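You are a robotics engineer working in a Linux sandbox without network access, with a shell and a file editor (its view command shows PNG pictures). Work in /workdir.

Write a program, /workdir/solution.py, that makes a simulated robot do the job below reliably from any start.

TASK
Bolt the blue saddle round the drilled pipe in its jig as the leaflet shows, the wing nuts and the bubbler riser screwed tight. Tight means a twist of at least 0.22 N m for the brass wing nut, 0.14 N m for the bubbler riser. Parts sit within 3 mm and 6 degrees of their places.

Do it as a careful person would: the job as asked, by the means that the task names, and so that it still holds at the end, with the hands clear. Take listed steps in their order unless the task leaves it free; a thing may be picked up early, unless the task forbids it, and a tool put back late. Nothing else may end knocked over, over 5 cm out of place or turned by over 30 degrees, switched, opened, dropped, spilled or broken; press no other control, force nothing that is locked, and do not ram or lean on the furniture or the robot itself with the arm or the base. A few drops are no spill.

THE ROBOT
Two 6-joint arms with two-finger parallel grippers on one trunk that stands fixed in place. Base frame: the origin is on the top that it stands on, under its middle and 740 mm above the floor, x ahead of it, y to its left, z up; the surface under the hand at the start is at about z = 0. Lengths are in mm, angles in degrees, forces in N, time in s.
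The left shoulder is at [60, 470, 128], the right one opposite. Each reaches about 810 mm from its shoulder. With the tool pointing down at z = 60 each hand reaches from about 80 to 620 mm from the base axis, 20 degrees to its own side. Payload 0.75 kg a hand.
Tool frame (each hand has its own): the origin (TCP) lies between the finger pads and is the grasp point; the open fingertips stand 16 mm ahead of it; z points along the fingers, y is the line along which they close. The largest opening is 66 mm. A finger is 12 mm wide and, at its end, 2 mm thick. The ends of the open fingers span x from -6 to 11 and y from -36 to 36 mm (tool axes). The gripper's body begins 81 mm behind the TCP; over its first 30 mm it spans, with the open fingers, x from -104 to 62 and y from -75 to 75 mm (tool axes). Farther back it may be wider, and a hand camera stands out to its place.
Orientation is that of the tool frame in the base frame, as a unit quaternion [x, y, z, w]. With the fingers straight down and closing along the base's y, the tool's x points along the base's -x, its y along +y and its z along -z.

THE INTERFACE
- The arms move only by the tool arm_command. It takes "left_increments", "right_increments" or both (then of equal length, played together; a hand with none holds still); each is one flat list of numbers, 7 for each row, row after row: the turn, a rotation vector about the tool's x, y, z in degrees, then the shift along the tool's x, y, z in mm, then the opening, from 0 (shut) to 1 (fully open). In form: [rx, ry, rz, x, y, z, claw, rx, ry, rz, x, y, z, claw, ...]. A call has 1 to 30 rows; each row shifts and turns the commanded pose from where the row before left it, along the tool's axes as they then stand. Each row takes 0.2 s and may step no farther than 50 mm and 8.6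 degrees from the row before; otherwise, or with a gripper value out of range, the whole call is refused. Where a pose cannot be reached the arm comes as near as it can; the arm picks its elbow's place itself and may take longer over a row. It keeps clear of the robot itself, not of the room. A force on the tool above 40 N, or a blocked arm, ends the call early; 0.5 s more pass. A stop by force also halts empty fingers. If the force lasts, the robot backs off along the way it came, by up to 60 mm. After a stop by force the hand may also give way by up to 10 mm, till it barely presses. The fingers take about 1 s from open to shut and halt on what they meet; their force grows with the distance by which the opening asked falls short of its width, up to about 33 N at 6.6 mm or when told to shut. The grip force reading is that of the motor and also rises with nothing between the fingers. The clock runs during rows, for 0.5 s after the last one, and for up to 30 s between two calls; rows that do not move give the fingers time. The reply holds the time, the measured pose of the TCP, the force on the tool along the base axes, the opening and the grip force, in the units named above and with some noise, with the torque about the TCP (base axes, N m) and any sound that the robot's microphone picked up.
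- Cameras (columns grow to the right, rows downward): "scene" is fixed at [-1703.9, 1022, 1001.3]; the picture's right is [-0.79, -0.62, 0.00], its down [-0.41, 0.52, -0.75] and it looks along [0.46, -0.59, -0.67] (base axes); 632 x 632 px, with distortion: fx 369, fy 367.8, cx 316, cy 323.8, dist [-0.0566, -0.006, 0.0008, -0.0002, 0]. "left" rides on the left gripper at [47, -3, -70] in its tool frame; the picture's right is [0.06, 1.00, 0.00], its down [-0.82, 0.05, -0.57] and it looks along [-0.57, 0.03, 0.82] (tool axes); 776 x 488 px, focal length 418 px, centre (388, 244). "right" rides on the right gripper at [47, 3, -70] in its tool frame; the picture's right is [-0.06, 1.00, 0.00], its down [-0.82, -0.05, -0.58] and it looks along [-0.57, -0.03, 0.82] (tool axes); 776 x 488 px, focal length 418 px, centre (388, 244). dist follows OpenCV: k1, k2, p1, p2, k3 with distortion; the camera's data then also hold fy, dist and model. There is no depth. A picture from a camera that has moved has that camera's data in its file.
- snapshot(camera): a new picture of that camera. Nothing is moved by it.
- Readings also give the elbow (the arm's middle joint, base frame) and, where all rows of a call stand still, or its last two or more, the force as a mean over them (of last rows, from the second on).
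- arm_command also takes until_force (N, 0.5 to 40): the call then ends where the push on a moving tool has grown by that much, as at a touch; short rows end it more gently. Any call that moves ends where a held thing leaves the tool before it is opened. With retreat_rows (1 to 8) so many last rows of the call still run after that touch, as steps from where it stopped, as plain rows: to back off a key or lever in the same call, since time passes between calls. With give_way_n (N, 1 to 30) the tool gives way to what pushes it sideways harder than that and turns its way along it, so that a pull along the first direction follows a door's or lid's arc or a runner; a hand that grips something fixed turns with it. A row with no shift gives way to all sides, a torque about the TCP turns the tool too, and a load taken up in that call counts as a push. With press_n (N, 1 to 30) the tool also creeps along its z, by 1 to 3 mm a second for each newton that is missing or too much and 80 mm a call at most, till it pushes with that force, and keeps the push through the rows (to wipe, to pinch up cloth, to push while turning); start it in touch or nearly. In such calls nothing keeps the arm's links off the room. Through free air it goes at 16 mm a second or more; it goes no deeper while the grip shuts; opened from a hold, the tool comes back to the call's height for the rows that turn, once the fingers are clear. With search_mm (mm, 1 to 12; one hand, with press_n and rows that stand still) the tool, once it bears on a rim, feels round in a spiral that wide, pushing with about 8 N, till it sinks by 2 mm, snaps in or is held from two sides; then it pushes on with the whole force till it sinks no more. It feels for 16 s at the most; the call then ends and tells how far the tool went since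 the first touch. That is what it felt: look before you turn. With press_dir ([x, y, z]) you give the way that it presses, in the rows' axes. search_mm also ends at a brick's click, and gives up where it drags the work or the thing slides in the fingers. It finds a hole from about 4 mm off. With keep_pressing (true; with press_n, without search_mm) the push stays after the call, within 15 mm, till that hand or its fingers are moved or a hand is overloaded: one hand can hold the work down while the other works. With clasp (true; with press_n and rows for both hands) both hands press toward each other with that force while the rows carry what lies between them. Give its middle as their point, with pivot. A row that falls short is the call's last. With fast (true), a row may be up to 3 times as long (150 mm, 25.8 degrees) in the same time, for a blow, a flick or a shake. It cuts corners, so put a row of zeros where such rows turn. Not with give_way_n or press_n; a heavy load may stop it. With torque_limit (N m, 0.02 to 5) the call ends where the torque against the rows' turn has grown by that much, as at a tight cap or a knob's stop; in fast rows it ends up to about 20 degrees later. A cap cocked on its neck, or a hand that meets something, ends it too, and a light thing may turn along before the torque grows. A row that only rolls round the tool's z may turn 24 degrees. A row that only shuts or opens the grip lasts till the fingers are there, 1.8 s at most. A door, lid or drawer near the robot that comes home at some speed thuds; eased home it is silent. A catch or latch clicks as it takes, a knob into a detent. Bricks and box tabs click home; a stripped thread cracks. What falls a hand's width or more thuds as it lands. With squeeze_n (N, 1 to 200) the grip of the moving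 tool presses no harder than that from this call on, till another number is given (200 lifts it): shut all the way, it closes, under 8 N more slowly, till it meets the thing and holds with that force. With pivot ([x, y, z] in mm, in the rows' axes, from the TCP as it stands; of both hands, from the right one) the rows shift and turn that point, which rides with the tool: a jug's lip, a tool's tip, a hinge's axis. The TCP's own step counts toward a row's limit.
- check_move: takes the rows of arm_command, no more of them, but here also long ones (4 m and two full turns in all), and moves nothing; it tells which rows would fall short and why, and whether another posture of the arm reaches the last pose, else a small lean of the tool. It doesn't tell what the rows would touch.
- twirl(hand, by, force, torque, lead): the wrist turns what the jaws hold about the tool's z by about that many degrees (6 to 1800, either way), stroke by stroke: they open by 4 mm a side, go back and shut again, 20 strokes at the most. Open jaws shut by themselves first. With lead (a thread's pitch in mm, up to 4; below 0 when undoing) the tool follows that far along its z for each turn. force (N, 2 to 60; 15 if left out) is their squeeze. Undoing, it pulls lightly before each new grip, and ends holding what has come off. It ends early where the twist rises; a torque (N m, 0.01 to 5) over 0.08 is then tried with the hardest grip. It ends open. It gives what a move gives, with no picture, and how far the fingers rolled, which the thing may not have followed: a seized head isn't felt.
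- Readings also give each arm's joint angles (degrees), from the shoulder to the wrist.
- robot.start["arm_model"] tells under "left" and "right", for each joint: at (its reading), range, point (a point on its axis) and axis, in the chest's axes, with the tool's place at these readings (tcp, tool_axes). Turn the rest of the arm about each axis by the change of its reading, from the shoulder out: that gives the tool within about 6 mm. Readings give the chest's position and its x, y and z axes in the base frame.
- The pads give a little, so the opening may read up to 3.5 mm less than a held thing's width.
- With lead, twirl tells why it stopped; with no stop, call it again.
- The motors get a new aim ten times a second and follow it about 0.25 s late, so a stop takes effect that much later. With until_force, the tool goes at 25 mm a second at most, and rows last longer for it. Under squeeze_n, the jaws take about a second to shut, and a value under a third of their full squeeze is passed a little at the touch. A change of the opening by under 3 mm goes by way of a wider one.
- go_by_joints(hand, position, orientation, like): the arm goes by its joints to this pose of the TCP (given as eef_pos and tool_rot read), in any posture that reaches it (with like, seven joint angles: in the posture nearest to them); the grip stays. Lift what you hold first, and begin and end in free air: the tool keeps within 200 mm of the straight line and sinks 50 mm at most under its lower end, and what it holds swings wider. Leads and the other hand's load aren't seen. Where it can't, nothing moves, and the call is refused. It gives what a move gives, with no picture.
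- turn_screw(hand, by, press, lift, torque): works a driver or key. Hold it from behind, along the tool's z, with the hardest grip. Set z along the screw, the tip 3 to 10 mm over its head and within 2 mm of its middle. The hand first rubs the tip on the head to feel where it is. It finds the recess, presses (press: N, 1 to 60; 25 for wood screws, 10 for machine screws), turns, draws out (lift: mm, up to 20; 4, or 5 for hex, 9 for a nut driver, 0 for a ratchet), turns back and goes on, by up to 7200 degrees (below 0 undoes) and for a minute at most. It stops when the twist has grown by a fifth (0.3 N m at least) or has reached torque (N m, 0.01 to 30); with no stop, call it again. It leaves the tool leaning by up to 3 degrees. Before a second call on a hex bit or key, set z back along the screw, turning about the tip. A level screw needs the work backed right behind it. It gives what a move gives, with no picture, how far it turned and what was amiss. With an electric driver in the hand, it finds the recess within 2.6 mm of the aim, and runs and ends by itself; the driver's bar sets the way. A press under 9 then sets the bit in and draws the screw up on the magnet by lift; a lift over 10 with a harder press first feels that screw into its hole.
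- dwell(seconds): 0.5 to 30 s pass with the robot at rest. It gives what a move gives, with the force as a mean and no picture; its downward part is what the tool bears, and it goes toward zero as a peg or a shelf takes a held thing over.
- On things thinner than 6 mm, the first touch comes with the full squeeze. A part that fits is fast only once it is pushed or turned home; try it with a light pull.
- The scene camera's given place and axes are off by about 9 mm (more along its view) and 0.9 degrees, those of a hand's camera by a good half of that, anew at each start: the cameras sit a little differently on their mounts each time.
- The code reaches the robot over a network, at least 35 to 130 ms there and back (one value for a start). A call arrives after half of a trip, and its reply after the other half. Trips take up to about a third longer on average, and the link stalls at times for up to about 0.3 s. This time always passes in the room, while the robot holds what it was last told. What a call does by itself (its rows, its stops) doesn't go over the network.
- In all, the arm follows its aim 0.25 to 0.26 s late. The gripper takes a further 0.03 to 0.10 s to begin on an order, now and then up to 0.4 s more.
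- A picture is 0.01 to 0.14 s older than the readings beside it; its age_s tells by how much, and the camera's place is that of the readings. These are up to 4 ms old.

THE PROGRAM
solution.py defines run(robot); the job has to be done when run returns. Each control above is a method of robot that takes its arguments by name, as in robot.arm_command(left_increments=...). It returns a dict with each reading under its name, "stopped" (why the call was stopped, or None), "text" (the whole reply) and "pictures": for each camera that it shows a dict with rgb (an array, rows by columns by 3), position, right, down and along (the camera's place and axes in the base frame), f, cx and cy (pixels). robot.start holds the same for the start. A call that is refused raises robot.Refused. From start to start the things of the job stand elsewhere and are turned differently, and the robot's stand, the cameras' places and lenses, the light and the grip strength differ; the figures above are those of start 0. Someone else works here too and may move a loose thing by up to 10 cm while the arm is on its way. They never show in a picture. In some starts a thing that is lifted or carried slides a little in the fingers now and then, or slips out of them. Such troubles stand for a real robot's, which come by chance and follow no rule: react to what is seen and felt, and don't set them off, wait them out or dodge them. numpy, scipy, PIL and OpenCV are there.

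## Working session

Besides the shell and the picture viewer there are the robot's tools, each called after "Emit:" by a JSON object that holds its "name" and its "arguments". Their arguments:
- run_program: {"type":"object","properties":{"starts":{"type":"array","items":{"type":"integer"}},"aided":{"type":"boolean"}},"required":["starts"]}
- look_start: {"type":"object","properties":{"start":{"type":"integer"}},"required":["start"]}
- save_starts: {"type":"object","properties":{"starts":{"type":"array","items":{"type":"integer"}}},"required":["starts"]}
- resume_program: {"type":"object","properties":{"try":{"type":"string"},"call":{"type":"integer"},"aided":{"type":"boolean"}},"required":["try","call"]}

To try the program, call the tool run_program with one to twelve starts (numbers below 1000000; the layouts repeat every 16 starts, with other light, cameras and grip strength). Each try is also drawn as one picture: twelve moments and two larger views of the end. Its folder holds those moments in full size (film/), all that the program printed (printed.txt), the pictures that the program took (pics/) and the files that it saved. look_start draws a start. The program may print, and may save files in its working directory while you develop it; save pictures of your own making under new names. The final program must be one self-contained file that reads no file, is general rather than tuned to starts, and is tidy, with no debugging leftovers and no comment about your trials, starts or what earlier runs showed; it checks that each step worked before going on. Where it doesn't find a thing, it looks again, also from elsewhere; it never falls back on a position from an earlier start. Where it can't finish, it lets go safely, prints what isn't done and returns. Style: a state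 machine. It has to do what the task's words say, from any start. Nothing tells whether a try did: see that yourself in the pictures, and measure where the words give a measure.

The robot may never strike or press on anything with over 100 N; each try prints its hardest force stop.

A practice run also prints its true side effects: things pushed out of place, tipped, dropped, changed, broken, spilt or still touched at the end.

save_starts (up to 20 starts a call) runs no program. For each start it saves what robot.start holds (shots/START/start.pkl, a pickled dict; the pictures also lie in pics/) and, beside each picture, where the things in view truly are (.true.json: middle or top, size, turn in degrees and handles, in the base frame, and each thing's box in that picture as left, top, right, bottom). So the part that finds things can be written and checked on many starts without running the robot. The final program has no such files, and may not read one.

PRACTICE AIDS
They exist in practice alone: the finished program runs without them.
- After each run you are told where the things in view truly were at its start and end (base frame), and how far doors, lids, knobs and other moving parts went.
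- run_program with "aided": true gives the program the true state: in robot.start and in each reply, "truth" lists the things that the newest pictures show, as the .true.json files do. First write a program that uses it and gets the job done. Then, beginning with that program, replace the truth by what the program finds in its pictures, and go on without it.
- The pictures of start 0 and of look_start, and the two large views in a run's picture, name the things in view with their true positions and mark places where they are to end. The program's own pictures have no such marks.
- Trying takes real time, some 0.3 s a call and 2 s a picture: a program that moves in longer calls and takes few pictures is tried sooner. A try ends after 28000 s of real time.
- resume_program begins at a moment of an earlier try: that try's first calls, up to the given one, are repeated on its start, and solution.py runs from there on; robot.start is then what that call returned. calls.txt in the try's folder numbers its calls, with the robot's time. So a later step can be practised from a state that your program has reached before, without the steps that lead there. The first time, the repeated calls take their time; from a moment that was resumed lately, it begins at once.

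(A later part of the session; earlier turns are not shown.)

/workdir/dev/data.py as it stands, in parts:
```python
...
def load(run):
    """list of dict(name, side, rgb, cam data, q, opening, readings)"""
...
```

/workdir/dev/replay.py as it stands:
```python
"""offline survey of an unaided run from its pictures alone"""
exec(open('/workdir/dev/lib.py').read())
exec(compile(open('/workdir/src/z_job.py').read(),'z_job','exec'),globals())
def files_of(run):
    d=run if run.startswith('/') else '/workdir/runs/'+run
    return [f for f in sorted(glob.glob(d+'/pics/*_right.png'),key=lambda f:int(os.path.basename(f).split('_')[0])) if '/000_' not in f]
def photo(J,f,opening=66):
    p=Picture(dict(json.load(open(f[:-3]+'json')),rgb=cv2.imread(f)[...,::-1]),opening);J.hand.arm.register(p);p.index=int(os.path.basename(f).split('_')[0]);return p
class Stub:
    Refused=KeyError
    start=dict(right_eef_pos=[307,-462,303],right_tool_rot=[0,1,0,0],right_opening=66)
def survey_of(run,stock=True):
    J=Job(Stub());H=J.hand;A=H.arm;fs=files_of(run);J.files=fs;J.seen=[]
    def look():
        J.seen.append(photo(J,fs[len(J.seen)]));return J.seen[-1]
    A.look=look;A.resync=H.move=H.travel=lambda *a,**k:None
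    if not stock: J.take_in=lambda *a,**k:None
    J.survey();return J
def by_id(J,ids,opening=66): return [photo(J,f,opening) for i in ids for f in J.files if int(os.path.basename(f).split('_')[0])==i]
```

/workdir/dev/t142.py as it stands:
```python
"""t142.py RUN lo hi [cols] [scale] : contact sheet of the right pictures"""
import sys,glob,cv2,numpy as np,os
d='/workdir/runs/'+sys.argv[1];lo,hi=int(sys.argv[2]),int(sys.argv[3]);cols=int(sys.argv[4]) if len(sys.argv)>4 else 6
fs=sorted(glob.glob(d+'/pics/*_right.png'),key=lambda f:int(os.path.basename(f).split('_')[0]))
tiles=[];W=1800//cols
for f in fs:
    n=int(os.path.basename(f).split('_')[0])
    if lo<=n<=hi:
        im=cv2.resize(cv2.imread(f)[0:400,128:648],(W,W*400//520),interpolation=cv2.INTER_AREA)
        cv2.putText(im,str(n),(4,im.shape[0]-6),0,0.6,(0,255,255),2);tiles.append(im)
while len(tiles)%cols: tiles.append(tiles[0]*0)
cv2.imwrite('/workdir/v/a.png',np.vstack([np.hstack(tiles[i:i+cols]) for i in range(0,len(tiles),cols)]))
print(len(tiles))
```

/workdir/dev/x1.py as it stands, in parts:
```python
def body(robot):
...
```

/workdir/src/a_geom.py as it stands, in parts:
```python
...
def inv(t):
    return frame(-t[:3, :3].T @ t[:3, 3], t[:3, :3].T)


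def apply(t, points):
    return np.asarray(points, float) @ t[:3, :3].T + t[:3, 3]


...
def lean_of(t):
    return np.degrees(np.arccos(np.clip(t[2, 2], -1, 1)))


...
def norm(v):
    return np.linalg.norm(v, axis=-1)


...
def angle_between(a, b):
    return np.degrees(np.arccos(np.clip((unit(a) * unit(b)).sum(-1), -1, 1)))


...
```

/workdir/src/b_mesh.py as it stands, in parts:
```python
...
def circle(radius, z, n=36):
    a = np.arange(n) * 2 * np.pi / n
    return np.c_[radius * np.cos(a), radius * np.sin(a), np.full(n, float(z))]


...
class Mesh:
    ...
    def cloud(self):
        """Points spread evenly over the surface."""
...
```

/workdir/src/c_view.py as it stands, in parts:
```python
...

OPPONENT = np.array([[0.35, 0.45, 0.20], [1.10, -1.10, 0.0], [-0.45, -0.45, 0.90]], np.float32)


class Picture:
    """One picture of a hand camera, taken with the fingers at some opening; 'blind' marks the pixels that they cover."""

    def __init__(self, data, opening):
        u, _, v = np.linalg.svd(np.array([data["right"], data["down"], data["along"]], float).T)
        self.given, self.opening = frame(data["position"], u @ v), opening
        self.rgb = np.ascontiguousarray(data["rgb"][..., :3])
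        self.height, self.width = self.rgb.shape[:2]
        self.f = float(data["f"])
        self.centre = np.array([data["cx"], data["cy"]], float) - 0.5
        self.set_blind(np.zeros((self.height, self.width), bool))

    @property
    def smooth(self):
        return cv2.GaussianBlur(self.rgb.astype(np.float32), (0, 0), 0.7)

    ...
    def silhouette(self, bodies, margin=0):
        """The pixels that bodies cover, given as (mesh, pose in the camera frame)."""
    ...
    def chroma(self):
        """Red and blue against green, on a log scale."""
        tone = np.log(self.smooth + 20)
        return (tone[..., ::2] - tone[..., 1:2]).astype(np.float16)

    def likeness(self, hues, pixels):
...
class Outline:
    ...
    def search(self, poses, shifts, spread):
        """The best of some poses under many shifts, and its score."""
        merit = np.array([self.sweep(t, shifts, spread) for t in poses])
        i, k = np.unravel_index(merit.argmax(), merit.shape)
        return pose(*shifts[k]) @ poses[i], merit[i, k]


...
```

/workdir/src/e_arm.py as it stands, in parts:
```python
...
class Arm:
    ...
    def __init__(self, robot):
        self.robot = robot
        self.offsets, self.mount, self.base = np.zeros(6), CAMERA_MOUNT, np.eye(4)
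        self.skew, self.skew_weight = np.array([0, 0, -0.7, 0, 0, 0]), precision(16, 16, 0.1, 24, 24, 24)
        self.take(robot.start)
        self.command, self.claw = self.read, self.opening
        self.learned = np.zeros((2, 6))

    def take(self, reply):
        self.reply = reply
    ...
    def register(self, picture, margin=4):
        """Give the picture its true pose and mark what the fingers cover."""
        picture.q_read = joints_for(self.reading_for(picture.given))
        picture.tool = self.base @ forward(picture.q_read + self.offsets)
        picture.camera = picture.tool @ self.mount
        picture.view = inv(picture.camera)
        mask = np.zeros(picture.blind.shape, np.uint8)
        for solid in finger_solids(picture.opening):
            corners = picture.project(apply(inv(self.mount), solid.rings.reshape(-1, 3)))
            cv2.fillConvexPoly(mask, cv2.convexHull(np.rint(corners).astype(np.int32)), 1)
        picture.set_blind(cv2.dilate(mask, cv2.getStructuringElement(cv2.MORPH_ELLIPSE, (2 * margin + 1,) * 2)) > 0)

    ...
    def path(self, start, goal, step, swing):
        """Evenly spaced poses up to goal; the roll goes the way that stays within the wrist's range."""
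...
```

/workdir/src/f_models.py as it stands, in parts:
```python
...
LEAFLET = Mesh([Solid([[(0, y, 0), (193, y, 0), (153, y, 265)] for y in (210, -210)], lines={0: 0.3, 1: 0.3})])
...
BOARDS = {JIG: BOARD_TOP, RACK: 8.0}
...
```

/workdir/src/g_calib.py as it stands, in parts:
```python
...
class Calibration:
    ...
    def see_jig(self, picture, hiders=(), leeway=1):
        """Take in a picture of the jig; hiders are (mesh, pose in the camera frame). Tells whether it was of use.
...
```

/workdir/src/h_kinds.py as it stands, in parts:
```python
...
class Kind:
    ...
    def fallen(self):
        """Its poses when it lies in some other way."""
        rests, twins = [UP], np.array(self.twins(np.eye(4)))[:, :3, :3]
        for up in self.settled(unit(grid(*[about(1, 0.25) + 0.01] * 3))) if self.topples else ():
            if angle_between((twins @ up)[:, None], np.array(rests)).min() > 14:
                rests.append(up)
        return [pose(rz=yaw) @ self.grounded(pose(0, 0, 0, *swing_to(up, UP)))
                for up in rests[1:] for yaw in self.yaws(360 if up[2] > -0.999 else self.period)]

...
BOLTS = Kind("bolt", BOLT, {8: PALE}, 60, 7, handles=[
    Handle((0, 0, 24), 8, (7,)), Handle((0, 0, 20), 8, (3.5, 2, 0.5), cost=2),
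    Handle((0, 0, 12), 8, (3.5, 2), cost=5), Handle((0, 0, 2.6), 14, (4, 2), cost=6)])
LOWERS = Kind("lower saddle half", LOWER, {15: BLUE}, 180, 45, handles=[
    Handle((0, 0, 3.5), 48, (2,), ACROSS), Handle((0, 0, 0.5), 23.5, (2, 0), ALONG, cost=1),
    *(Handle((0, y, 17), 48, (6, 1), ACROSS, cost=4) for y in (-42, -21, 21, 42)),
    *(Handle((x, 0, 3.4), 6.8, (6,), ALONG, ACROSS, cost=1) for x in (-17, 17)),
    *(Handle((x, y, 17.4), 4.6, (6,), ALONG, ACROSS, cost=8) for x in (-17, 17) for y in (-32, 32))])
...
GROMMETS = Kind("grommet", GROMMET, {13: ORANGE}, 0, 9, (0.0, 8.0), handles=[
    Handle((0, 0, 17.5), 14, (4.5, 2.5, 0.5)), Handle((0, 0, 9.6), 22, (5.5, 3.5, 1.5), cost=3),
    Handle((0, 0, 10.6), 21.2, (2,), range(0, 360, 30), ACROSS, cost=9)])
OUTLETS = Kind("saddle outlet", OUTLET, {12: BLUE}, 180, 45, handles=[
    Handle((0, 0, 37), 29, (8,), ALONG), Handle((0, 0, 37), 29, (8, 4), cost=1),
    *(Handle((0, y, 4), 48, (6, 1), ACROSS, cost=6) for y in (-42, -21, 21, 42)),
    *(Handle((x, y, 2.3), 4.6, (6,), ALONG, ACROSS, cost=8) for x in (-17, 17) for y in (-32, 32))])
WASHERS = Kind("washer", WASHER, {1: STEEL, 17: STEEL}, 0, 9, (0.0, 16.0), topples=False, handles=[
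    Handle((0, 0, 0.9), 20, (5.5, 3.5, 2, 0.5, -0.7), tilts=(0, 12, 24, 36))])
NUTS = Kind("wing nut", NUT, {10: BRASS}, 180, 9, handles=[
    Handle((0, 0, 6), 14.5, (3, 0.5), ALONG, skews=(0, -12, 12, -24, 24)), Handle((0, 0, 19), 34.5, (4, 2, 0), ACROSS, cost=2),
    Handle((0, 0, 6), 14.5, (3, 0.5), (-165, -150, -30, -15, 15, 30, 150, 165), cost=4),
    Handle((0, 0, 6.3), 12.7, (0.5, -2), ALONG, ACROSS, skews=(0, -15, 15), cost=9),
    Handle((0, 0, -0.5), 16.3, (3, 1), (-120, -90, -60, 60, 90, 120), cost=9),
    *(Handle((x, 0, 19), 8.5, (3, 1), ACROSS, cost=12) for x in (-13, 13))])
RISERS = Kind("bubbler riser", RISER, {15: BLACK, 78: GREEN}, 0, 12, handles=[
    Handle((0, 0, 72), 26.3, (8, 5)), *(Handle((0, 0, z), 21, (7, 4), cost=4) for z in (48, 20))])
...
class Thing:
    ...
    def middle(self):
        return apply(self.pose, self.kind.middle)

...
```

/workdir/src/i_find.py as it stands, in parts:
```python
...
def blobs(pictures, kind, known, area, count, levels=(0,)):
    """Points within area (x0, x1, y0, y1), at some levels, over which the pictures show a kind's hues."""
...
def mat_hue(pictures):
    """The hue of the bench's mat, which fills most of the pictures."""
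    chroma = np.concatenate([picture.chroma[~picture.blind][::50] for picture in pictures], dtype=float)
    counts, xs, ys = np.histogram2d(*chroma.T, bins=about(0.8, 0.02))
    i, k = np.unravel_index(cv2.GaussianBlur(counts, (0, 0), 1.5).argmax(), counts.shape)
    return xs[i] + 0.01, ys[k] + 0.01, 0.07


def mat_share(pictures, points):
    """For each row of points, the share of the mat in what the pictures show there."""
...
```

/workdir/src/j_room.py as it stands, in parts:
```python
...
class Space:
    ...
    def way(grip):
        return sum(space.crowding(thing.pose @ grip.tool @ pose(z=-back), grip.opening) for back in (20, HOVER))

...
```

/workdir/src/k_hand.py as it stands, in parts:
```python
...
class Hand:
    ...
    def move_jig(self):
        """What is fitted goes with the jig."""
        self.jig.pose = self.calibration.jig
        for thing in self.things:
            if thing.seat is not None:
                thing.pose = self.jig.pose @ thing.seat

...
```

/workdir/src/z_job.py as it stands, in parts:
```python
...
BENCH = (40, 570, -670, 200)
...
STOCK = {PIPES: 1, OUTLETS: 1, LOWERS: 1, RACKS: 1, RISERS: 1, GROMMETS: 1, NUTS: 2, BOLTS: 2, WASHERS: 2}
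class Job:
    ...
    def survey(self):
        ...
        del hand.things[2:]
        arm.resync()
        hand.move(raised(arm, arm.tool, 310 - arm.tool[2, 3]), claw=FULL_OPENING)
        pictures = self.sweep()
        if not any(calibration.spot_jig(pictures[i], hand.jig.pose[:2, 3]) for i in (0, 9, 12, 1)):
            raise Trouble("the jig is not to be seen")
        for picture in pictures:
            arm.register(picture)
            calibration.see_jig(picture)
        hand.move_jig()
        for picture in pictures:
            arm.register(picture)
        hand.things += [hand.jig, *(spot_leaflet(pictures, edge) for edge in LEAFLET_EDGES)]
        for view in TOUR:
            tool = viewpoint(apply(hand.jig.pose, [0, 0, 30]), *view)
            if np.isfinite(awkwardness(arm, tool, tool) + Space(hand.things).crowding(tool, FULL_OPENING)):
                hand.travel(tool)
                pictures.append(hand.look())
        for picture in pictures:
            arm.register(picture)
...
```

```bash
cd /workdir; cat > dev/t148.py <<'E'
exec(open('/workdir/dev/replay.py').read())
import contextlib
cv2.setNumThreads(1)
for run in sys.argv[1:]:
    run=os.path.basename(run)
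    with contextlib.redirect_stdout(io.StringIO()): J=survey_of(run)
    H=J.hand;out={}
    def ch(t,e=3):
        c=[]
        for p in J.seen[::2]:
            m=cv2.erode((p.silhouette([t.body(p)])&~p.blind).astype(np.uint8),np.ones((e,e)))>0
            c.append(p.chroma[m].astype(float))
        c=np.concatenate(c);return np.median(c,0) if len(c) else np.full(2,np.nan)
    out['jig']=ch(H.jig);out['mat']=np.array(mat_hue(J.seen[:13])[:2])
    out['finger']=np.median(np.concatenate([p.chroma[cv2.erode(p.blind.astype(np.uint8),np.ones((25,25)))>0][::20].astype(float) for p in J.seen]),0)
    out['leaf']=ch(next(t for t in H.things if t.mesh is LEAFLET))
    for t in H.things:
        if t.kind and t.kind.name not in out: out[t.kind.name]=ch(t)
    pickle.dump((out,[(t.kind.name,t.pose,t.merit) for t in H.things if t.kind]),open(f'/workdir/v/{run}.pkl','wb'))
E
export OMP_NUM_THREADS=1 OPENBLAS_NUM_THREADS=1; time (ls -d runs/039_* runs/040_* runs/041_* | grep -v 041_start2014 | xargs -P2 -n3 python3 dev/t148.py); python3 - <<'E'
import pickle,glob,numpy as np
np.set_printoptions(precision=2,suppress=True,linewidth=200,sign=' ',floatmode='fixed')
D={f[-8:-4]:pickle.load(open(f,'rb'))[0] for f in sorted(glob.glob('/workdir/v/0*_start2*.pkl'))}
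ks=['jig','mat','finger','leaf','pipe','bolt','washer','wing nut','grommet','saddle outlet']
print(ks)
for n,o in D.items(): print(n,*[o.get(k) for k in ks])
A={k:np.array([o.get(k,[np.nan]*2) for o in D.values()]) for k in ks}
for k in ks: print(k,np.nanmean(A[k],0),np.nanstd(A[k],0),'|',*[np.nanstd(A[k]-A[r],0) for r in ks[:5]])
E
```

```text
['jig', 'mat', 'finger', 'leaf', 'pipe', 'bolt', 'washer', 'wing nut', 'grommet', 'saddle outlet']
2000 [ 0.18 -0.31] [-0.15 -0.19] [ 0.05 -0.07] [ 0.03 -0.03] [ 0.03 -0.00] [ 0.00 -0.02] [ 0.07 -0.09] [ 0.12 -0.59] [ 0.68 -0.40] [-0.28  0.48]
2001 [ 0.15 -0.26] [-0.17 -0.13] [ 0.00  0.02] [ 0.00  0.03] [ 0.01  0.06] [-0.04  0.03] [ 0.05 -0.04] [ 0.07 -0.60] [ 0.69 -0.39] [-0.31  0.53]
2002 [ 0.15 -0.35] [-0.17 -0.25] [ 0.00 -0.09] [ 0.00 -0.03] [ 0.00 -0.00] [-0.03 -0.05] [ 0.07 -0.15] [ 0.07 -0.58] [ 0.66 -0.55] [-0.32  0.43]
2003 [ 0.16 -0.35] [-0.13 -0.23] [ 0.02 -0.08] [ 0.03 -0.05] [ 0.01 -0.01] [ 0.00 -0.06] [ 0.08 -0.13] [ 0.08 -0.56] [ 0.60 -0.43] [-0.32  0.46]
2004 [ 0.18 -0.32] [-0.15 -0.21] [ 0.04 -0.07] [ 0.03 -0.03] [ 0.03 -0.00] [ 0.00 -0.03] [ 0.06 -0.10] [ 0.12 -0.59] [ 0.67 -0.43] [-0.32  0.49]
2005 [ 0.18 -0.36] [-0.13 -0.25] [ 0.04 -0.08] [ 0.03 -0.06] [ 0.03 -0.02] [-0.01 -0.02] [ 0.08 -0.13] [ 0.14 -0.54] [ 0.59 -0.36] [-0.28  0.46]
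2006 [ 0.12 -0.31] [-0.15 -0.21] [ 0.02 -0.05] [ 0.01 -0.00] [ 0.00 -0.00] [-0.02 -0.02] [ 0.05 -0.10] [ 0.03 -0.71] [ 0.63 -0.43] [-0.31  0.51]
2007 [ 0.19 -0.32] [-0.13 -0.23] [ 0.04 -0.07] [ 0.04 -0.05] [ 0.03 -0.02] [ 0.00 -0.02] [ 0.08 -0.08] [ 0.10 -0.53] [ 0.70 -0.47] [-0.25  0.43]
2008 [ 0.12 -0.27] [-0.21 -0.15] [-0.03  0.01] [-0.02  0.02] [-0.02  0.03] [-0.06  0.04] [-0.03  0.06] [ 0.06 -0.48] [ 0.65 -0.42] [-0.37  0.52]
2009 [ 0.18 -0.30] [-0.15 -0.17] [ 0.03 -0.06] [ 0.03 -0.02] [ 0.03  0.02] [-0.01 -0.00] [ 0.05 -0.07] [ 0.10 -0.50] [ 0.43 -0.34] [-0.36  0.37]
2010 [ 0.15 -0.27] [-0.19 -0.15] [-0.00 -0.01] [-0.01  0.03] [-0.00  0.06] [-0.03  0.04] [ 0.02 -0.01] [ 0.01 -0.50] [ 0.64 -0.34] [-0.35  0.47]
2011 [ 0.02 -0.31] [-0.13 -0.23] [ 0.04 -0.07] [ 0.03 -0.03] [ 0.04  0.00] [ 0.00 -0.05] [ 0.06 -0.08] [ 0.08 -0.49] [ 0.54 -0.42] [-0.28  0.46]
2012 [ 0.18 -0.34] [-0.09 -0.19] [ 0.09 -0.08] [ 0.10 -0.05] [ 0.10 -0.01] [ 0.08 -0.05] [ 0.09 -0.10] [ 0.14 -0.70] [ 0.76 -0.41] [-0.23  0.44]
2013 [ 0.15 -0.32] [-0.17 -0.19] [-0.00 -0.03] [-0.01  0.01] [ 0.01 -0.00] [-0.03 -0.01] [ 0.03 -0.06] [ 0.06 -0.61] [ 0.63 -0.45] [-0.30  0.43]
2014 [ 0.18 -0.33] [-0.13 -0.23] [ 0.03 -0.07] [ 0.03 -0.04] [ 0.02 -0.01] [ 0.03 -0.05] [ 0.08 -0.10] [ 0.10 -0.61] [ 0.71 -0.52] [-0.32  0.46]
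2015 [ 0.17 -0.31] [-0.13 -0.21] [ 0.04 -0.06] [ 0.04 -0.01] [ 0.00 -0.00] [-0.01 -0.00] [ 0.09 -0.09] [ 0.08 -0.57] [ 0.67 -0.47] [-0.28  0.48]
2016 [ 0.11 -0.30] [-0.17 -0.19] [-0.00 -0.04] [-0.01 -0.00] [-0.00  0.03] [-0.04 -0.01] [ 0.05 -0.10] [ 0.03 -0.49] [ 0.58 -0.46] [-0.39  0.45]
2017 [ 0.14 -0.29] [-0.15 -0.15] [ 0.03 -0.05] [ 0.03 -0.00] [ 0.03  0.03] [-0.00  0.01] [ 0.07 -0.11] [ 0.11 -0.60] [ 0.69 -0.40] [-0.28  0.51]
2018 [ 0.15 -0.33] [-0.11 -0.23] [ 0.04 -0.06] [ 0.04 -0.02] [ 0.03 -0.02] [ 0.01 -0.03] [ 0.07 -0.11] [ 0.11 -0.55] [ 0.72 -0.51] [-0.32  0.42]
2019 [ 0.06 -0.22] [-0.27 -0.11] [-0.09  0.05] [-0.09  0.03] [-0.09  0.09] [-0.12  0.03] [-0.06  0.01] [-0.01 -0.47] [ 0.53 -0.33] [-0.46  0.61]
2020 [ 0.17 -0.34] [-0.15 -0.23] [ 0.01 -0.05] [ 0.02 -0.03] [ 0.02 -0.01] [-0.01 -0.03] [ 0.06 -0.11] [ 0.07 -0.52] [ 0.68 -0.50] [-0.32  0.46]
2021 [ 0.17 -0.32] [-0.11 -0.23] [ 0.05 -0.07] [ 0.05 -0.03] [ 0.06 -0.00] [ 0.02 -0.04] [ 0.09 -0.13] [ 0.13 -0.52] [ 0.68 -0.38] [-0.31  0.45]
2022 [ 0.14 -0.32] [-0.17 -0.21] [-0.01 -0.04] [-0.00 -0.03] [ 0.00 -0.00] [-0.03 -0.01] [ 0.03 -0.07] [ 0.03 -0.63] [ 0.66 -0.44] [-0.38  0.49]
jig [ 0.15 -0.31] [ 0.04  0.03] | [ 0.00  0.00] [ 0.04  0.02] [ 0.04  0.01] [ 0.03  0.02] [ 0.04  0.01]
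mat [-0.15 -0.20] [ 0.04  0.04] | [ 0.04  0.02] [ 0.00  0.00] [ 0.01  0.02] [ 0.01  0.02] [ 0.02  0.02]
finger [ 0.02 -0.05] [ 0.03  0.03] | [ 0.04  0.01] [ 0.01  0.02] [ 0.00  0.00] [ 0.01  0.02] [ 0.01  0.02]
leaf [ 0.02 -0.02] [ 0.03  0.03] | [ 0.03  0.02] [ 0.01  0.02] [ 0.01  0.02] [ 0.00  0.00] [ 0.01  0.02]
pipe [ 0.02  0.01] [ 0.03  0.03] | [ 0.04  0.01] [ 0.02  0.02] [ 0.01  0.02] [ 0.01  0.02] [ 0.00  0.00]
bolt [-0.01 -0.01] [ 0.04  0.03] | [ 0.04  0.02] [ 0.01  0.02] [ 0.01  0.02] [ 0.01  0.02] [ 0.01  0.02]
washer [ 0.05 -0.08] [ 0.04  0.05] | [ 0.04  0.03] [ 0.01  0.03] [ 0.02  0.03] [ 0.02  0.03] [ 0.02  0.04]
wing nut [ 0.08 -0.56] [ 0.04  0.06] | [ 0.04  0.06] [ 0.03  0.07] [ 0.02  0.06] [ 0.02  0.06] [ 0.02  0.06]
grommet [ 0.64 -0.43] [ 0.07  0.06] | [ 0.06  0.05] [ 0.06  0.05] [ 0.06  0.05] [ 0.06  0.05] [ 0.06  0.05]
saddle outlet [-0.32  0.47] [ 0.05  0.05] | [ 0.05  0.04] [ 0.03  0.04] [ 0.03  0.03] [ 0.03  0.04] [ 0.03  0.04]
real	2m8.557s
user	3m54.659s
sys	0m2.624s
```

```bash
cd /workdir; python3 dev/t142.py 041_start2019 780 1300 10
```

```text
90
```

View /workdir/v/a.png

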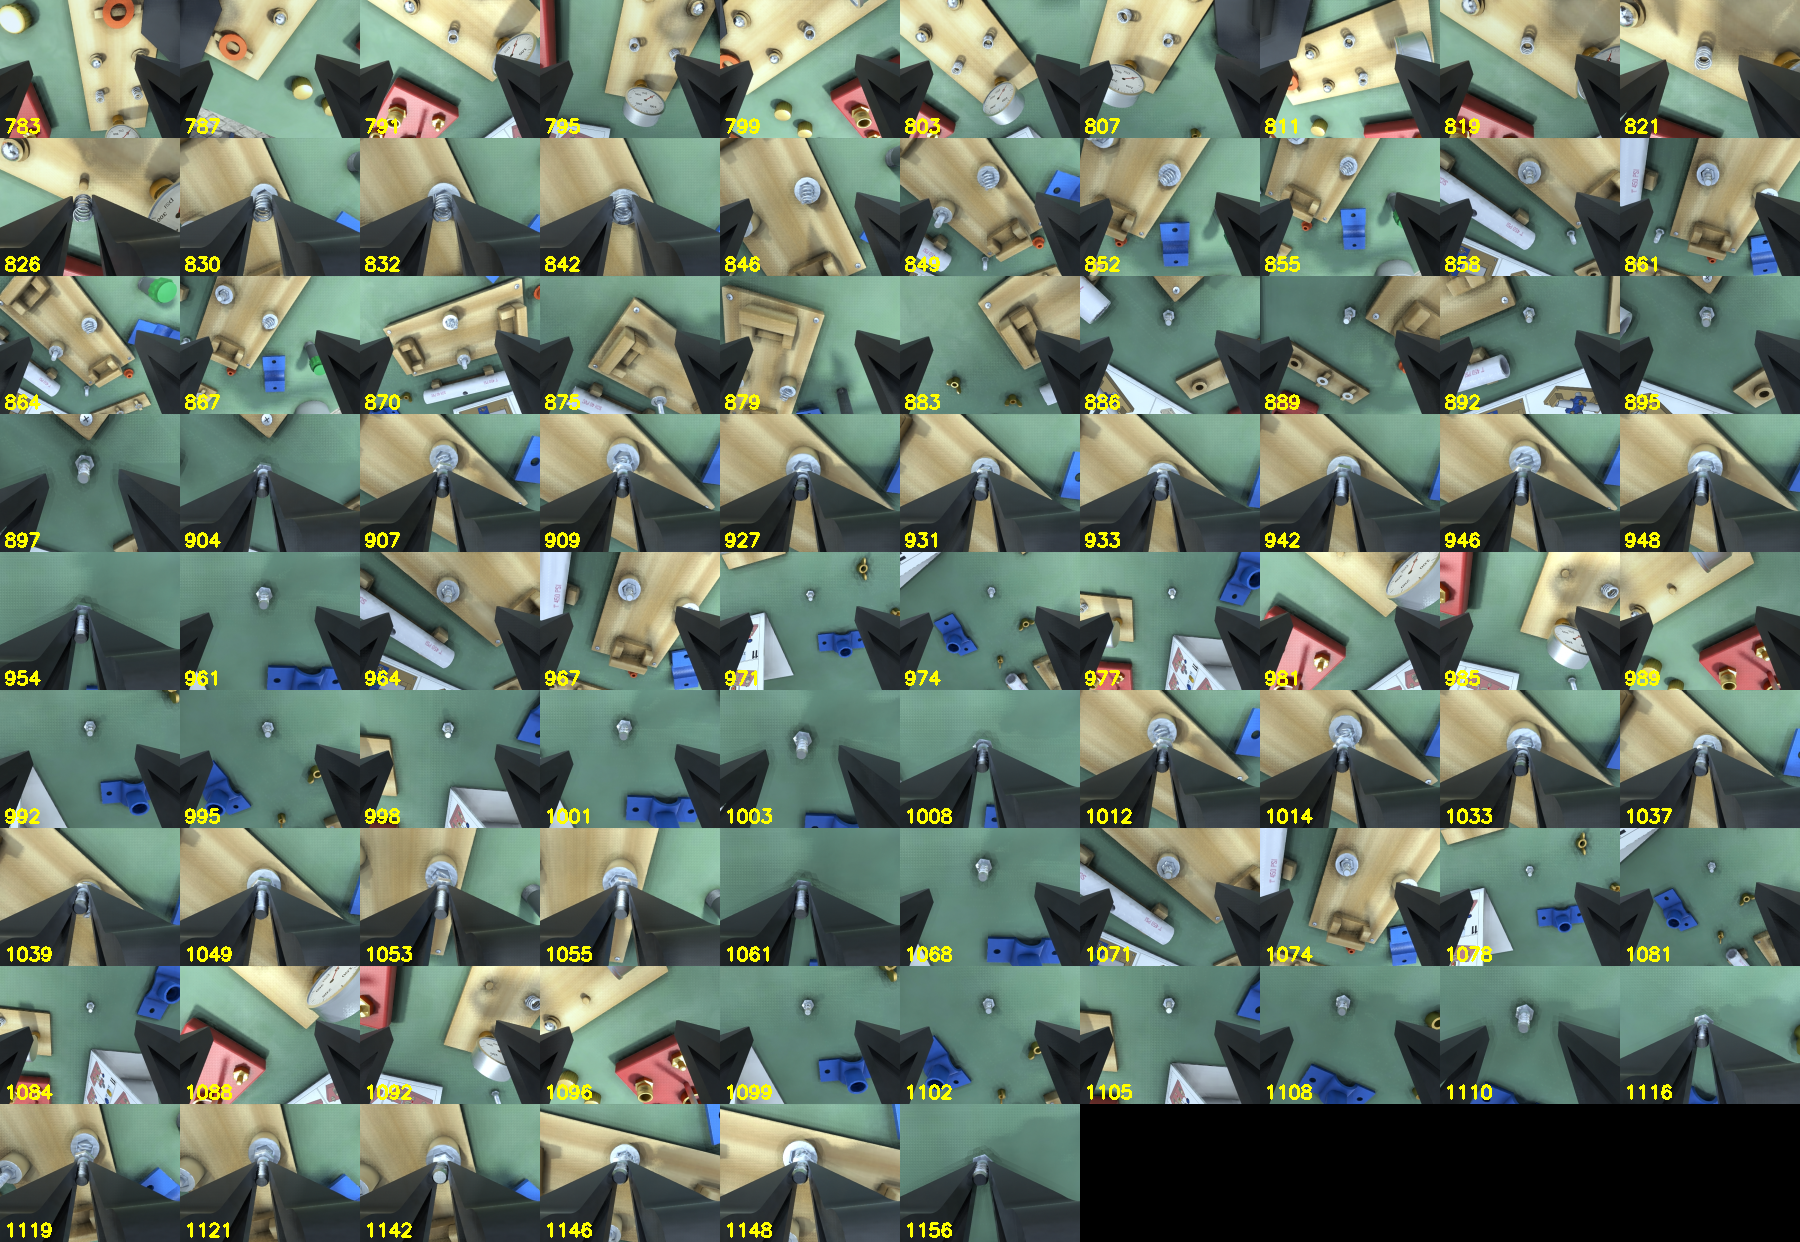

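```bash
cd /workdir; python3 - <<'E'
def sub(f,a,b):
    p='/workdir/src/'+f;s=open(p).read();assert s.count(a)==1,(f,a,s.count(a));open(p,'w').write(s.replace(a,b))
sub('c_view.py','''OPPONENT = np.array([[0.35, 0.45, 0.20], [1.10, -1.10, 0.0], [-0.45, -0.45, 0.90]], np.float32)

''','''OPPONENT = np.array([[0.35, 0.45, 0.20], [1.10, -1.10, 0.0], [-0.45, -0.45, 0.90]], np.float32)
FINGER_GREY = (0.02, -0.05)


def chroma_of(rgb):
    """Red and blue against green, on a log scale."""
    tone = np.log(rgb + 20)
    return tone[..., ::2] - tone[..., 1:2]


def colour_cast(pictures):
    """How camera and light tint the pictures, told by the robot's own fingers."""
    fingers = [p.smooth[cv2.erode(p.blind.astype(np.uint8), np.ones((25, 25))) > 0][::20] for p in pictures]
    return np.median(chroma_of(np.concatenate(fingers)), 0) - FINGER_GREY

''')
sub('c_view.py','''        """Red and blue against green, on a log scale."""
        tone = np.log(self.smooth + 20)
        return (tone[..., ::2] - tone[..., 1:2]).astype(np.float16)
''','''        return (chroma_of(self.smooth) - self.cast).astype(np.float16)
''')
sub('e_arm.py','''        self.learned = np.zeros((2, 6))

    def take''','''        self.learned, self.cast = np.zeros((2, 6)), np.zeros(2)

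    def take''')
sub('e_arm.py','''        """Give the picture its true pose and mark what the fingers cover."""
''','''        """Give the picture its true pose and its colour cast, and mark what the fingers cover."""
''')
sub('e_arm.py','''        picture.view = inv(picture.camera)
''','''        picture.view, picture.cast = inv(picture.camera), self.cast
''')
sub('z_job.py','''            calibration.see_jig(picture)
        hand.move_jig()
''','''            calibration.see_jig(picture)
        hand.move_jig()
        arm.cast = colour_cast(pictures)
''')
sub('h_kinds.py','''        """Its poses when it lies in some other way."""
''','''        """Its poses when it lies in some other way. It is never balanced on its tip."""
''')
sub('h_kinds.py','''            if angle_between((twins @ up)[:, None], np.array(rests)).min() > 14:
''','''            steady = (self.faces @ -up).max() * self.size > 1
            if steady and angle_between((twins @ up)[:, None], np.array(rests)).min() > 14:
''')
E
cat > dev/t149.py <<'E'
exec(open('/workdir/dev/replay.py').read())
import contextlib
cv2.setNumThreads(1)
for run in sys.argv[1:]:
    run=os.path.basename(run)
    with contextlib.redirect_stdout(io.StringIO()): J=survey_of(run)
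    H=J.hand;old=pickle.load(open(f'/workdir/v/{run}.pkl','rb'))[1];o=[f'{run[-4:]} cast {H.arm.cast}']
    ring=lambda t:float(mat_share(J.seen,(t.middle*[1,1,0]+circle(24,0,16))[None])[0])
    for k in STOCK:
        o.append(k.name.split()[-1][:3]+' '+'/'.join(f'{m*100:.0f}' for n,_,m in old if n==k.name)+'>'+'/'.join(f'{t.merit*100:.0f}'+(f'({ring(t):.2f})' if k.small and k is not WASHERS else '') for t in H.things if t.kind is k))
    B=blobs(J.seen[:13],BOLTS,[t for t in H.things if t.kind is not BOLTS and t.mesh not in BOARDS],BENCH,20)
    o.append('rank '+str([next((i for i,b in enumerate(B) if norm(b[:2]-t.middle[:2])<12),None) for t in H.things if t.kind is BOLTS]))
    o.append('\n      false '+' '.join(f'{k.name[:3]}{t.middle.round()}{t.merit:.2f}({ring(t):.2f})' for k in (BOLTS,GROMMETS) for t in search(J.seen,k,H.things,(40,300,-670,-520),2,True,0.42)))
    print(' '.join(o),flush=True)
E
python3 - <<'E'
exec(open('/workdir/dev/replay.py').read())
for k in STOCK: print(k.name,round(k.size,1),sorted({(round(lean_of(p)),round(apply(p,k.mesh.cloud.mean(0))[2],1)) for p in k.fallen}))
E
sed 's#/workdir/src/#/workdir/keep/src_041/#' dev/lib.py > /tmp/lib_old.py; python3 - <<'E'
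exec(open('/tmp/lib_old.py').read())
for k in (OUTLETS,LOWERS,RISERS,GROMMETS,NUTS,BOLTS): print('old',k.name,sorted({(round(lean_of(p)),round(apply(p,k.mesh.cloud.mean(0))[2],1)) for p in k.fallen}))
E
export OMP_NUM_THREADS=1 OPENBLAS_NUM_THREADS=1; (ls -d runs/039_* runs/040_* runs/041_* | grep -v 041_start2014 | xargs -P2 -n3 python3 dev/t149.py)
```

```text
pipe 101.4 []
saddle outlet 62.2 [(90, np.float64(24.0)), (111, np.float64(24.4)), (135, np.float64(31.6)), (138, np.float64(32.1)), (138, np.float64(32.2)), (180, np.float64(30.7))]
lower saddle half 59.0 [(90, np.float64(24.0)), (180, np.float64(8.1))]
washer board 89.2 []
bubbler riser 45.2 [(87, np.float64(12.7)), (168, np.float64(39.4))]
grommet 12.3 [(57, np.float64(10.5)), (113, np.float64(10.0)), (180, np.float64(10.2))]
wing nut 19.0 [(58, np.float64(11.6)), (97, np.float64(7.0)), (180, np.float64(13.6))]
bolt 17.3 [(96, np.float64(5.7))]
washer 10.0 []
old saddle outlet [(90, np.float64(24.0)), (111, np.float64(24.4)), (135, np.float64(31.6)), (138, np.float64(32.1)), (138, np.float64(32.2)), (180, np.float64(30.7))]
old lower saddle half [(90, np.float64(24.0)), (180, np.float64(8.1))]
old bubbler riser [(87, np.float64(12.7)), (168, np.float64(39.4))]
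old grommet [(57, np.float64(10.5)), (113, np.float64(10.0)), (180, np.float64(10.2))]
old wing nut [(58, np.float64(11.6)), (97, np.float64(7.0)), (122, np.float64(20.0)), (180, np.float64(13.6))]
old bolt [(96, np.float64(5.7)), (180, np.float64(18.4))]
2000 cast [ 0.03 -0.01] pip 96>93 out 79>79 hal 82>82 boa 89>89 ris 75>75 gro 83>83(0.81) nut 84/78>84(0.93)/77(0.90) bol 86/81>86(0.79)/81(0.91) was 87/84>87/84 rank [0, 1] 
      false bol[ 185. -570.   17.]0.55(0.03) bol[ 175. -583.    5.]0.51(0.00) gro[  71. -608.   10.]0.70(0.00) gro[  79. -597.   19.]0.53(0.00)
2003 cast [ 0.01 -0.02] pip 83>83 out 78>78 hal 83>83 boa 85>85 ris 72>70 gro 73>73(0.37) nut 78/78>78(0.84)/78(0.83) bol 61/56>61(0.63)/56(0.86) was 71/63>71/63 rank [0, 1] 
      false gro[  85. -603.   11.]0.66(0.00)
2001 cast [-0.02  0.07] pip 93>93 out 79>79 hal 89>89 boa 90>89 ris 84>84 gro 79>77(0.84) nut 87/82>86(0.85)/82(0.78) bol 78/68>78(0.87)/69(0.80) was 85/82>85/82 rank [0, 1] 
      false bol[ 188. -629.   16.]0.52(0.06) gro[  72. -607.   10.]0.72(0.00)
2004 cast [ 0.03 -0.02] pip 86>86 out 69>69 hal 79>79 boa 82>82 ris 65>65 gro 80>80(0.85) nut 78/75>78(0.79)/75(0.86) bol 82/78>82(0.90)/78(0.90) was 72/64>72/65 rank [0, 1] 
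      false gro[  61. -609.   10.]0.59(0.00)
2002 cast [-0.02 -0.03] pip 89>89 out 82>82 hal 82>82 boa 87>87 ris 78>79 gro 79>79(0.51) nut 85/84>84(0.89)/84(0.83) bol 77/65>77(0.89)/65(0.89) was 74/74>74/73 rank [0, 1] 
      false bol[ 188. -619.   15.]0.48(0.06) gro[  78. -606.   10.]0.67(0.00)
2005 cast [ 0.02 -0.03] pip 91>91 out 80>80 hal 81>81 boa 87>87 ris 76>76 gro 59>59(0.00) nut 82/79>83(0.43)/83(0.77) bol 79/61>81(0.87)/61(0.85) was 80/78>81/80 rank [0, 1] 
      false bol[ 186. -627.   17.]0.47(0.06) bol[ 179. -641.    5.]0.45(0.17) gro[  71. -616.   11.]0.53(0.00)
2006 cast [-0.    0.01] pip 86>86 out 80>80 hal 86>86 boa 85>85 ris 71>70 gro 78>78(0.84) nut 82/79>82(0.86)/79(0.89) bol 81/76>81(0.91)/76(0.70) was 77/74>77/74 rank [0, 1] 
      false gro[  60. -612.   10.]0.65(0.00) gro[  64. -594.   11.]0.44(0.01)
2009 cast [ 0.02 -0.01] pip 92>92 out 80>80 hal 79>79 boa 83>83 ris 68>68 gro 83>83(0.61) nut 80/77>80(0.71)/77(0.89) bol 82/78>82(0.87)/78(0.77) was 85/85>85/85 rank [1, 0] 
      false bol[  96. -577.    6.]0.47(0.01) bol[ 171. -647.    5.]0.44(0.28)
2007 cast [ 0.02 -0.01] pip 87>87 out 79>79 hal 81>81 boa 87>87 ris 72>76 gro 83>82(0.82) nut 81/79>81(0.86)/70(0.87) bol 87/70>87(0.66)/70(0.76) was 84/69>84/69 rank [0, 1] 
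      false 
2010 cast [-0.02  0.04] pip 90>93 out 84>84 hal 89>89 boa 89>89 ris 82>82 gro 84>83(0.61) nut 83/80>83(0.62)/80(0.89) bol 84/64>84(0.85)/64(0.66) was 90/85>90/85 rank [0, 3] 
      false bol[ 111. -677.    6.]0.43(0.01)
2008 cast [-0.05  0.07] pip 86>88 out 78>78 hal 85>83 boa 87>87 ris 78>78 gro 76>76(0.78) nut 86/83>86(0.87)/83(0.81) bol 76/65>77(0.81)/63(0.90) was 85/83>85/83 rank [0, 1] 
      false bol[ 195. -644.    5.]0.45(0.29) gro[  74. -610.   10.]0.67(0.00)
2011 cast [ 0.02 -0.02] pip 92>92 out 84>84 hal 92>92 boa 87>87 ris 83>79 gro 84>84(0.82) nut 87/83>87(0.71)/83(0.88) bol 81/79>81(0.77)/79(0.42) was 80/75>80/75 rank [0, 5] 
      false bol[ 106. -633.    8.]0.43(0.10) gro[  80. -612.   10.]0.46(0.07) gro[  87. -595.   19.]0.43(0.04)
2012 cast [ 0.07 -0.03] pip 79>84 out 84>84 hal 88>87 boa 89>82 ris 70>85 gro 79>79(0.66) nut 81/77>82(0.61)/78(0.89) bol 82/75>82(0.32)/76(0.91) was 78/70>78/70 rank [2, 1] 
      false gro[  35. -651.   11.]0.45(0.12)
2015 cast [ 0.02 -0.  ] pip 90>90 out 83>83 hal 80>80 boa 91>91 ris 85>83 gro 76>75(0.84) nut 84/79>84(0.82)/79(0.75) bol 81/65>81(0.76)/65(0.76) was 84/83>84/83 rank [0, 1] 
      false bol[ 186. -622.   17.]0.52(0.05) bol[ 172. -633.    5.]0.45(0.16) gro[  65. -605.   10.]0.57(0.00) gro[  78. -604.   12.]0.52(0.00)
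2013 cast [-0.02  0.02] pip 71>71 out 89>89 hal 93>92 boa 89>89 ris 87>87 gro 88>89(0.78) nut 82/75>82(0.84)/75(0.65) bol 75/72>75(0.77)/72(0.89) was 88/85>88/85 rank [1, 0] 
      false gro[  86. -677.   20.]0.63(0.00)
2016 cast [-0.02  0.01] pip 92>92 out 85>85 hal 83>83 boa 90>90 ris 72>72 gro 86>86(0.80) nut 87/85>87(0.88)/85(0.93) bol 75/65>75(0.75)/65(0.90) was 77/76>77/76 rank [0, 1] 
      false bol[ 175. -626.   10.]0.50(0.05) gro[  77. -607.   10.]0.72(0.01)
2014 cast [ 0.01 -0.01] pip 84>84 out 85>85 hal 74>74 boa 88>88 ris 73>73 gro 81>81(0.79) nut 85/77>85(0.89)/77(0.71) bol 71>71(0.40) was 82/77>82/77 rank [1] 
      false bol[ 195. -626.   11.]0.48(0.04) gro[  81. -606.   10.]0.67(0.00)
2017 cast [0.02 0.01] pip 85>85 out 69>69 hal 83>83 boa 88>88 ris 79>79 gro 75>75(0.75) nut 78/72>78(0.78)/72(0.71) bol 65/60>65(0.67)/61(0.74) was 78/76>78/76 rank [1, 0] 
      false bol[ 185. -629.   10.]0.46(0.09) gro[  78. -608.   10.]0.51(0.02)
2018 cast [ 0.03 -0.01] pip 91>91 out 83>83 hal 81>81 boa 89>89 ris 78>78 gro 79>79(0.47) nut 84/77>84(0.88)/77(0.73) bol 84/69>84(0.88)/69(0.91) was 78/76>78/76 rank [0, 1] 
      false bol[ 187. -626.   11.]0.54(0.07) gro[  82. -604.   12.]0.63(0.01)
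2021 cast [ 0.04 -0.01] pip 91>91 out 81>81 hal 86>86 boa 87>88 ris 60>60 gro 72>72(0.25) nut 85/71>85(0.80)/72(0.43) bol 83/70>83(0.87)/70(0.90) was 76/72>76/71 rank [0, 1] 
      false gro[  74. -611.   12.]0.59(0.01)
2019 cast [-0.1  0.1] pip 70>91 out 76>76 hal 88>88 boa 86>88 ris 82>81 gro 77>77(0.38) nut 86/76>85(0.86)/77(0.88) bol 61/64>83(0.64)/71(0.78) was 80/79>84/83 rank [0, 1] 
      false bol[ 194. -621.   15.]0.51(0.03) bol[ 194. -599.   17.]0.46(0.03) gro[  82. -607.   10.]0.65(0.00)
2022 cast [-0.02  0.01] pip 83>83 out 78>78 hal 82>82 boa 85>86 ris 76>76 gro 76>76(0.87) nut 77/74>77(0.81)/74(0.84) bol 78/69>78(0.90)/69(0.85) was 80/77>79/78 rank [0, 1] 
      false bol[ 178. -640.    7.]0.44(0.09) gro[  57. -611.   10.]0.63(0.00)
2020 cast [-0.  0.] pip 88>88 out 78>78 hal 89>89 boa 88>88 ris 74>74 gro 81>81(0.81) nut 81/80>81(0.84)/80(0.82) bol 75/69>75(0.84)/69(0.89) was 76/75>74/74 rank [0, 1] 
      false gro[  71. -609.   11.]0.53(0.00) gro[  59. -609.   10.]0.53(0.00)
```

```bash
cd /workdir; python3 - <<'E'
import glob,re,collections
R=collections.defaultdict(list)
for f in glob.glob('runs/03[4-8]_*/out.txt'):
    cur=None;last=None
    for l in list(open(f))+['>> end x']:
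        if l.startswith('>>'):
            if last: R[cur].append(last)
            last=None;m=re.match(r'>> (check|tighten) (.*) [\d.]+',l);cur=m and (m[1],m[2])
        elif cur and l.startswith('  seated '+cur[1]):
            m=re.match(r'  seated \D+ ([\d.]+) ([\d.]+) \[(.*?)\] \[(.*?)\]',l)
            last=(float(m[1]),float(m[4].split()[2]))
for k,v in sorted(R.items()):
    print(k,len(v),'merit',sorted(a for a,b in v)[:10],'z',sorted(b for a,b in v)[:6])
E
grep -n 'sits_well\|inspect(' src/*.py; grep -h -B3 -A3 'left the tool' runs/03[6-8]_*/out.txt | grep 'left the tool' | cut -c1-260 | head -12
```

```text
('check', 'bolt') 71 merit [0.0, 0.0, 0.0, 0.0, 0.0, 0.0, 0.0, 0.0, 0.0, 0.0] z [34.08, 34.09, 34.2, 34.2, 34.4, 34.4]
('check', 'bubbler riser') 30 merit [0.6, 0.61, 0.62, 0.65, 0.65, 0.66, 0.67, 0.67, 0.68, 0.68] z [86.76, 87.02, 87.11, 87.19, 87.22, 87.23]
('check', 'grommet') 39 merit [0.48, 0.68, 0.7, 0.73, 0.74, 0.76, 0.76, 0.76, 0.76, 0.76] z [55.0, 55.16, 55.19, 55.29, 55.33, 55.38]
('check', 'lower saddle half') 34 merit [0.8, 0.8, 0.81, 0.82, 0.82, 0.84, 0.84, 0.84, 0.84, 0.84] z [25.11, 25.16, 25.19, 25.21, 25.23, 25.24]
('check', 'pipe') 55 merit [0.79, 0.79, 0.84, 0.85, 0.85, 0.87, 0.87, 0.87, 0.87, 0.88] z [46.44, 46.49, 46.82, 46.99, 47.01, 47.13]
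('check', 'saddle outlet') 32 merit [0.61, 0.61, 0.63, 0.64, 0.66, 0.68, 0.69, 0.7, 0.7, 0.7] z [48.41, 48.74, 48.88, 48.92, 48.93, 48.98]
('check', 'washer') 65 merit [0.52, 0.52, 0.56, 0.57, 0.59, 0.62, 0.63, 0.63, 0.63, 0.64] z [50.25, 50.28, 50.6, 50.93, 50.96, 51.15]
('check', 'wing nut') 62 merit [0.55, 0.55, 0.57, 0.57, 0.57, 0.57, 0.58, 0.58, 0.58, 0.59] z [61.17, 61.47, 61.53, 61.56, 61.64, 61.75]
('tighten', 'bubbler riser') 60 merit [0.57, 0.59, 0.6, 0.61, 0.61, 0.63, 0.64, 0.64, 0.65, 0.65] z [82.41, 82.54, 82.92, 83.06, 83.09, 83.18]
('tighten', 'wing nut') 220 merit [0.52, 0.56, 0.56, 0.57, 0.57, 0.57, 0.57, 0.58, 0.58, 0.58] z [55.46, 55.66, 55.67, 55.87, 55.88, 55.99]
src/h_kinds.py:228:    def sits_well(self):
src/k_hand.py:199:    def inspect(self, step, picture):
src/k_hand.py:201:        if self.update(step, self.measure(step, [picture]), 0.55) and step.sits_well():
src/k_hand.py:410:        self.inspect(step, self.look())
src/k_hand.py:453:        self.inspect(step, self.look())
src/z_job.py:213:        hand.inspect(step, picture)
src/z_job.py:214:        if not step.sits_well():
   ! 278 stopped in row 1 (right hand): the held thing left the tool; the commanded pose is now the measured one ["right joints allow a turn about the tool's z of: [80.0, -260.0]", 'stopped in row 1 (right hand): the held thing left the tool; the commanded pos
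   ! 127 stopped in row 12 (right hand): the held thing left the tool; the commanded pose is now the measured one ["right joints allow a turn about the tool's z of: [120.0, -220.0]", 'stopped in row 12 (right hand): the held thing left the tool; the commanded 
   ! 505 stopped in row 2 (right hand): the held thing left the tool; the commanded pose is now the measured one ["right joints allow a turn about the tool's z of: [220.0, -120.0]", 'stopped in row 2 (right hand): the held thing left the tool; the commanded po
   ! 538 stopped in row 3 (right hand): the held thing left the tool; the commanded pose is now the measured one ["right joints allow a turn about the tool's z of: [250.0, -90.0]", 'stopped in row 3 (right hand): the held thing left the tool; the commanded pos
   ! 525 stopped in row 2 (right hand): the held thing left the tool; the commanded pose is now the measured one ["right joints allow a turn about the tool's z of: [100.0, -240.0]", 'stopped in row 2 (right hand): the held thing left the tool; the commanded po
   ! 185 stopped in row 9 (right hand): the held thing left the tool; the commanded pose is now the measured one ["right joints allow a turn about the tool's z of: [170.0, -170.0]", 'stopped in row 9 (right hand): the held thing left the tool; the commanded po
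   ! 133 stopped in row 11 (right hand): the held thing left the tool; the commanded pose is now the measured one ["right joints allow a turn about the tool's z of: [130.0, -220.0]", 'heard: thud', 'stopped in row 11 (right hand): the held thing left the tool;
```

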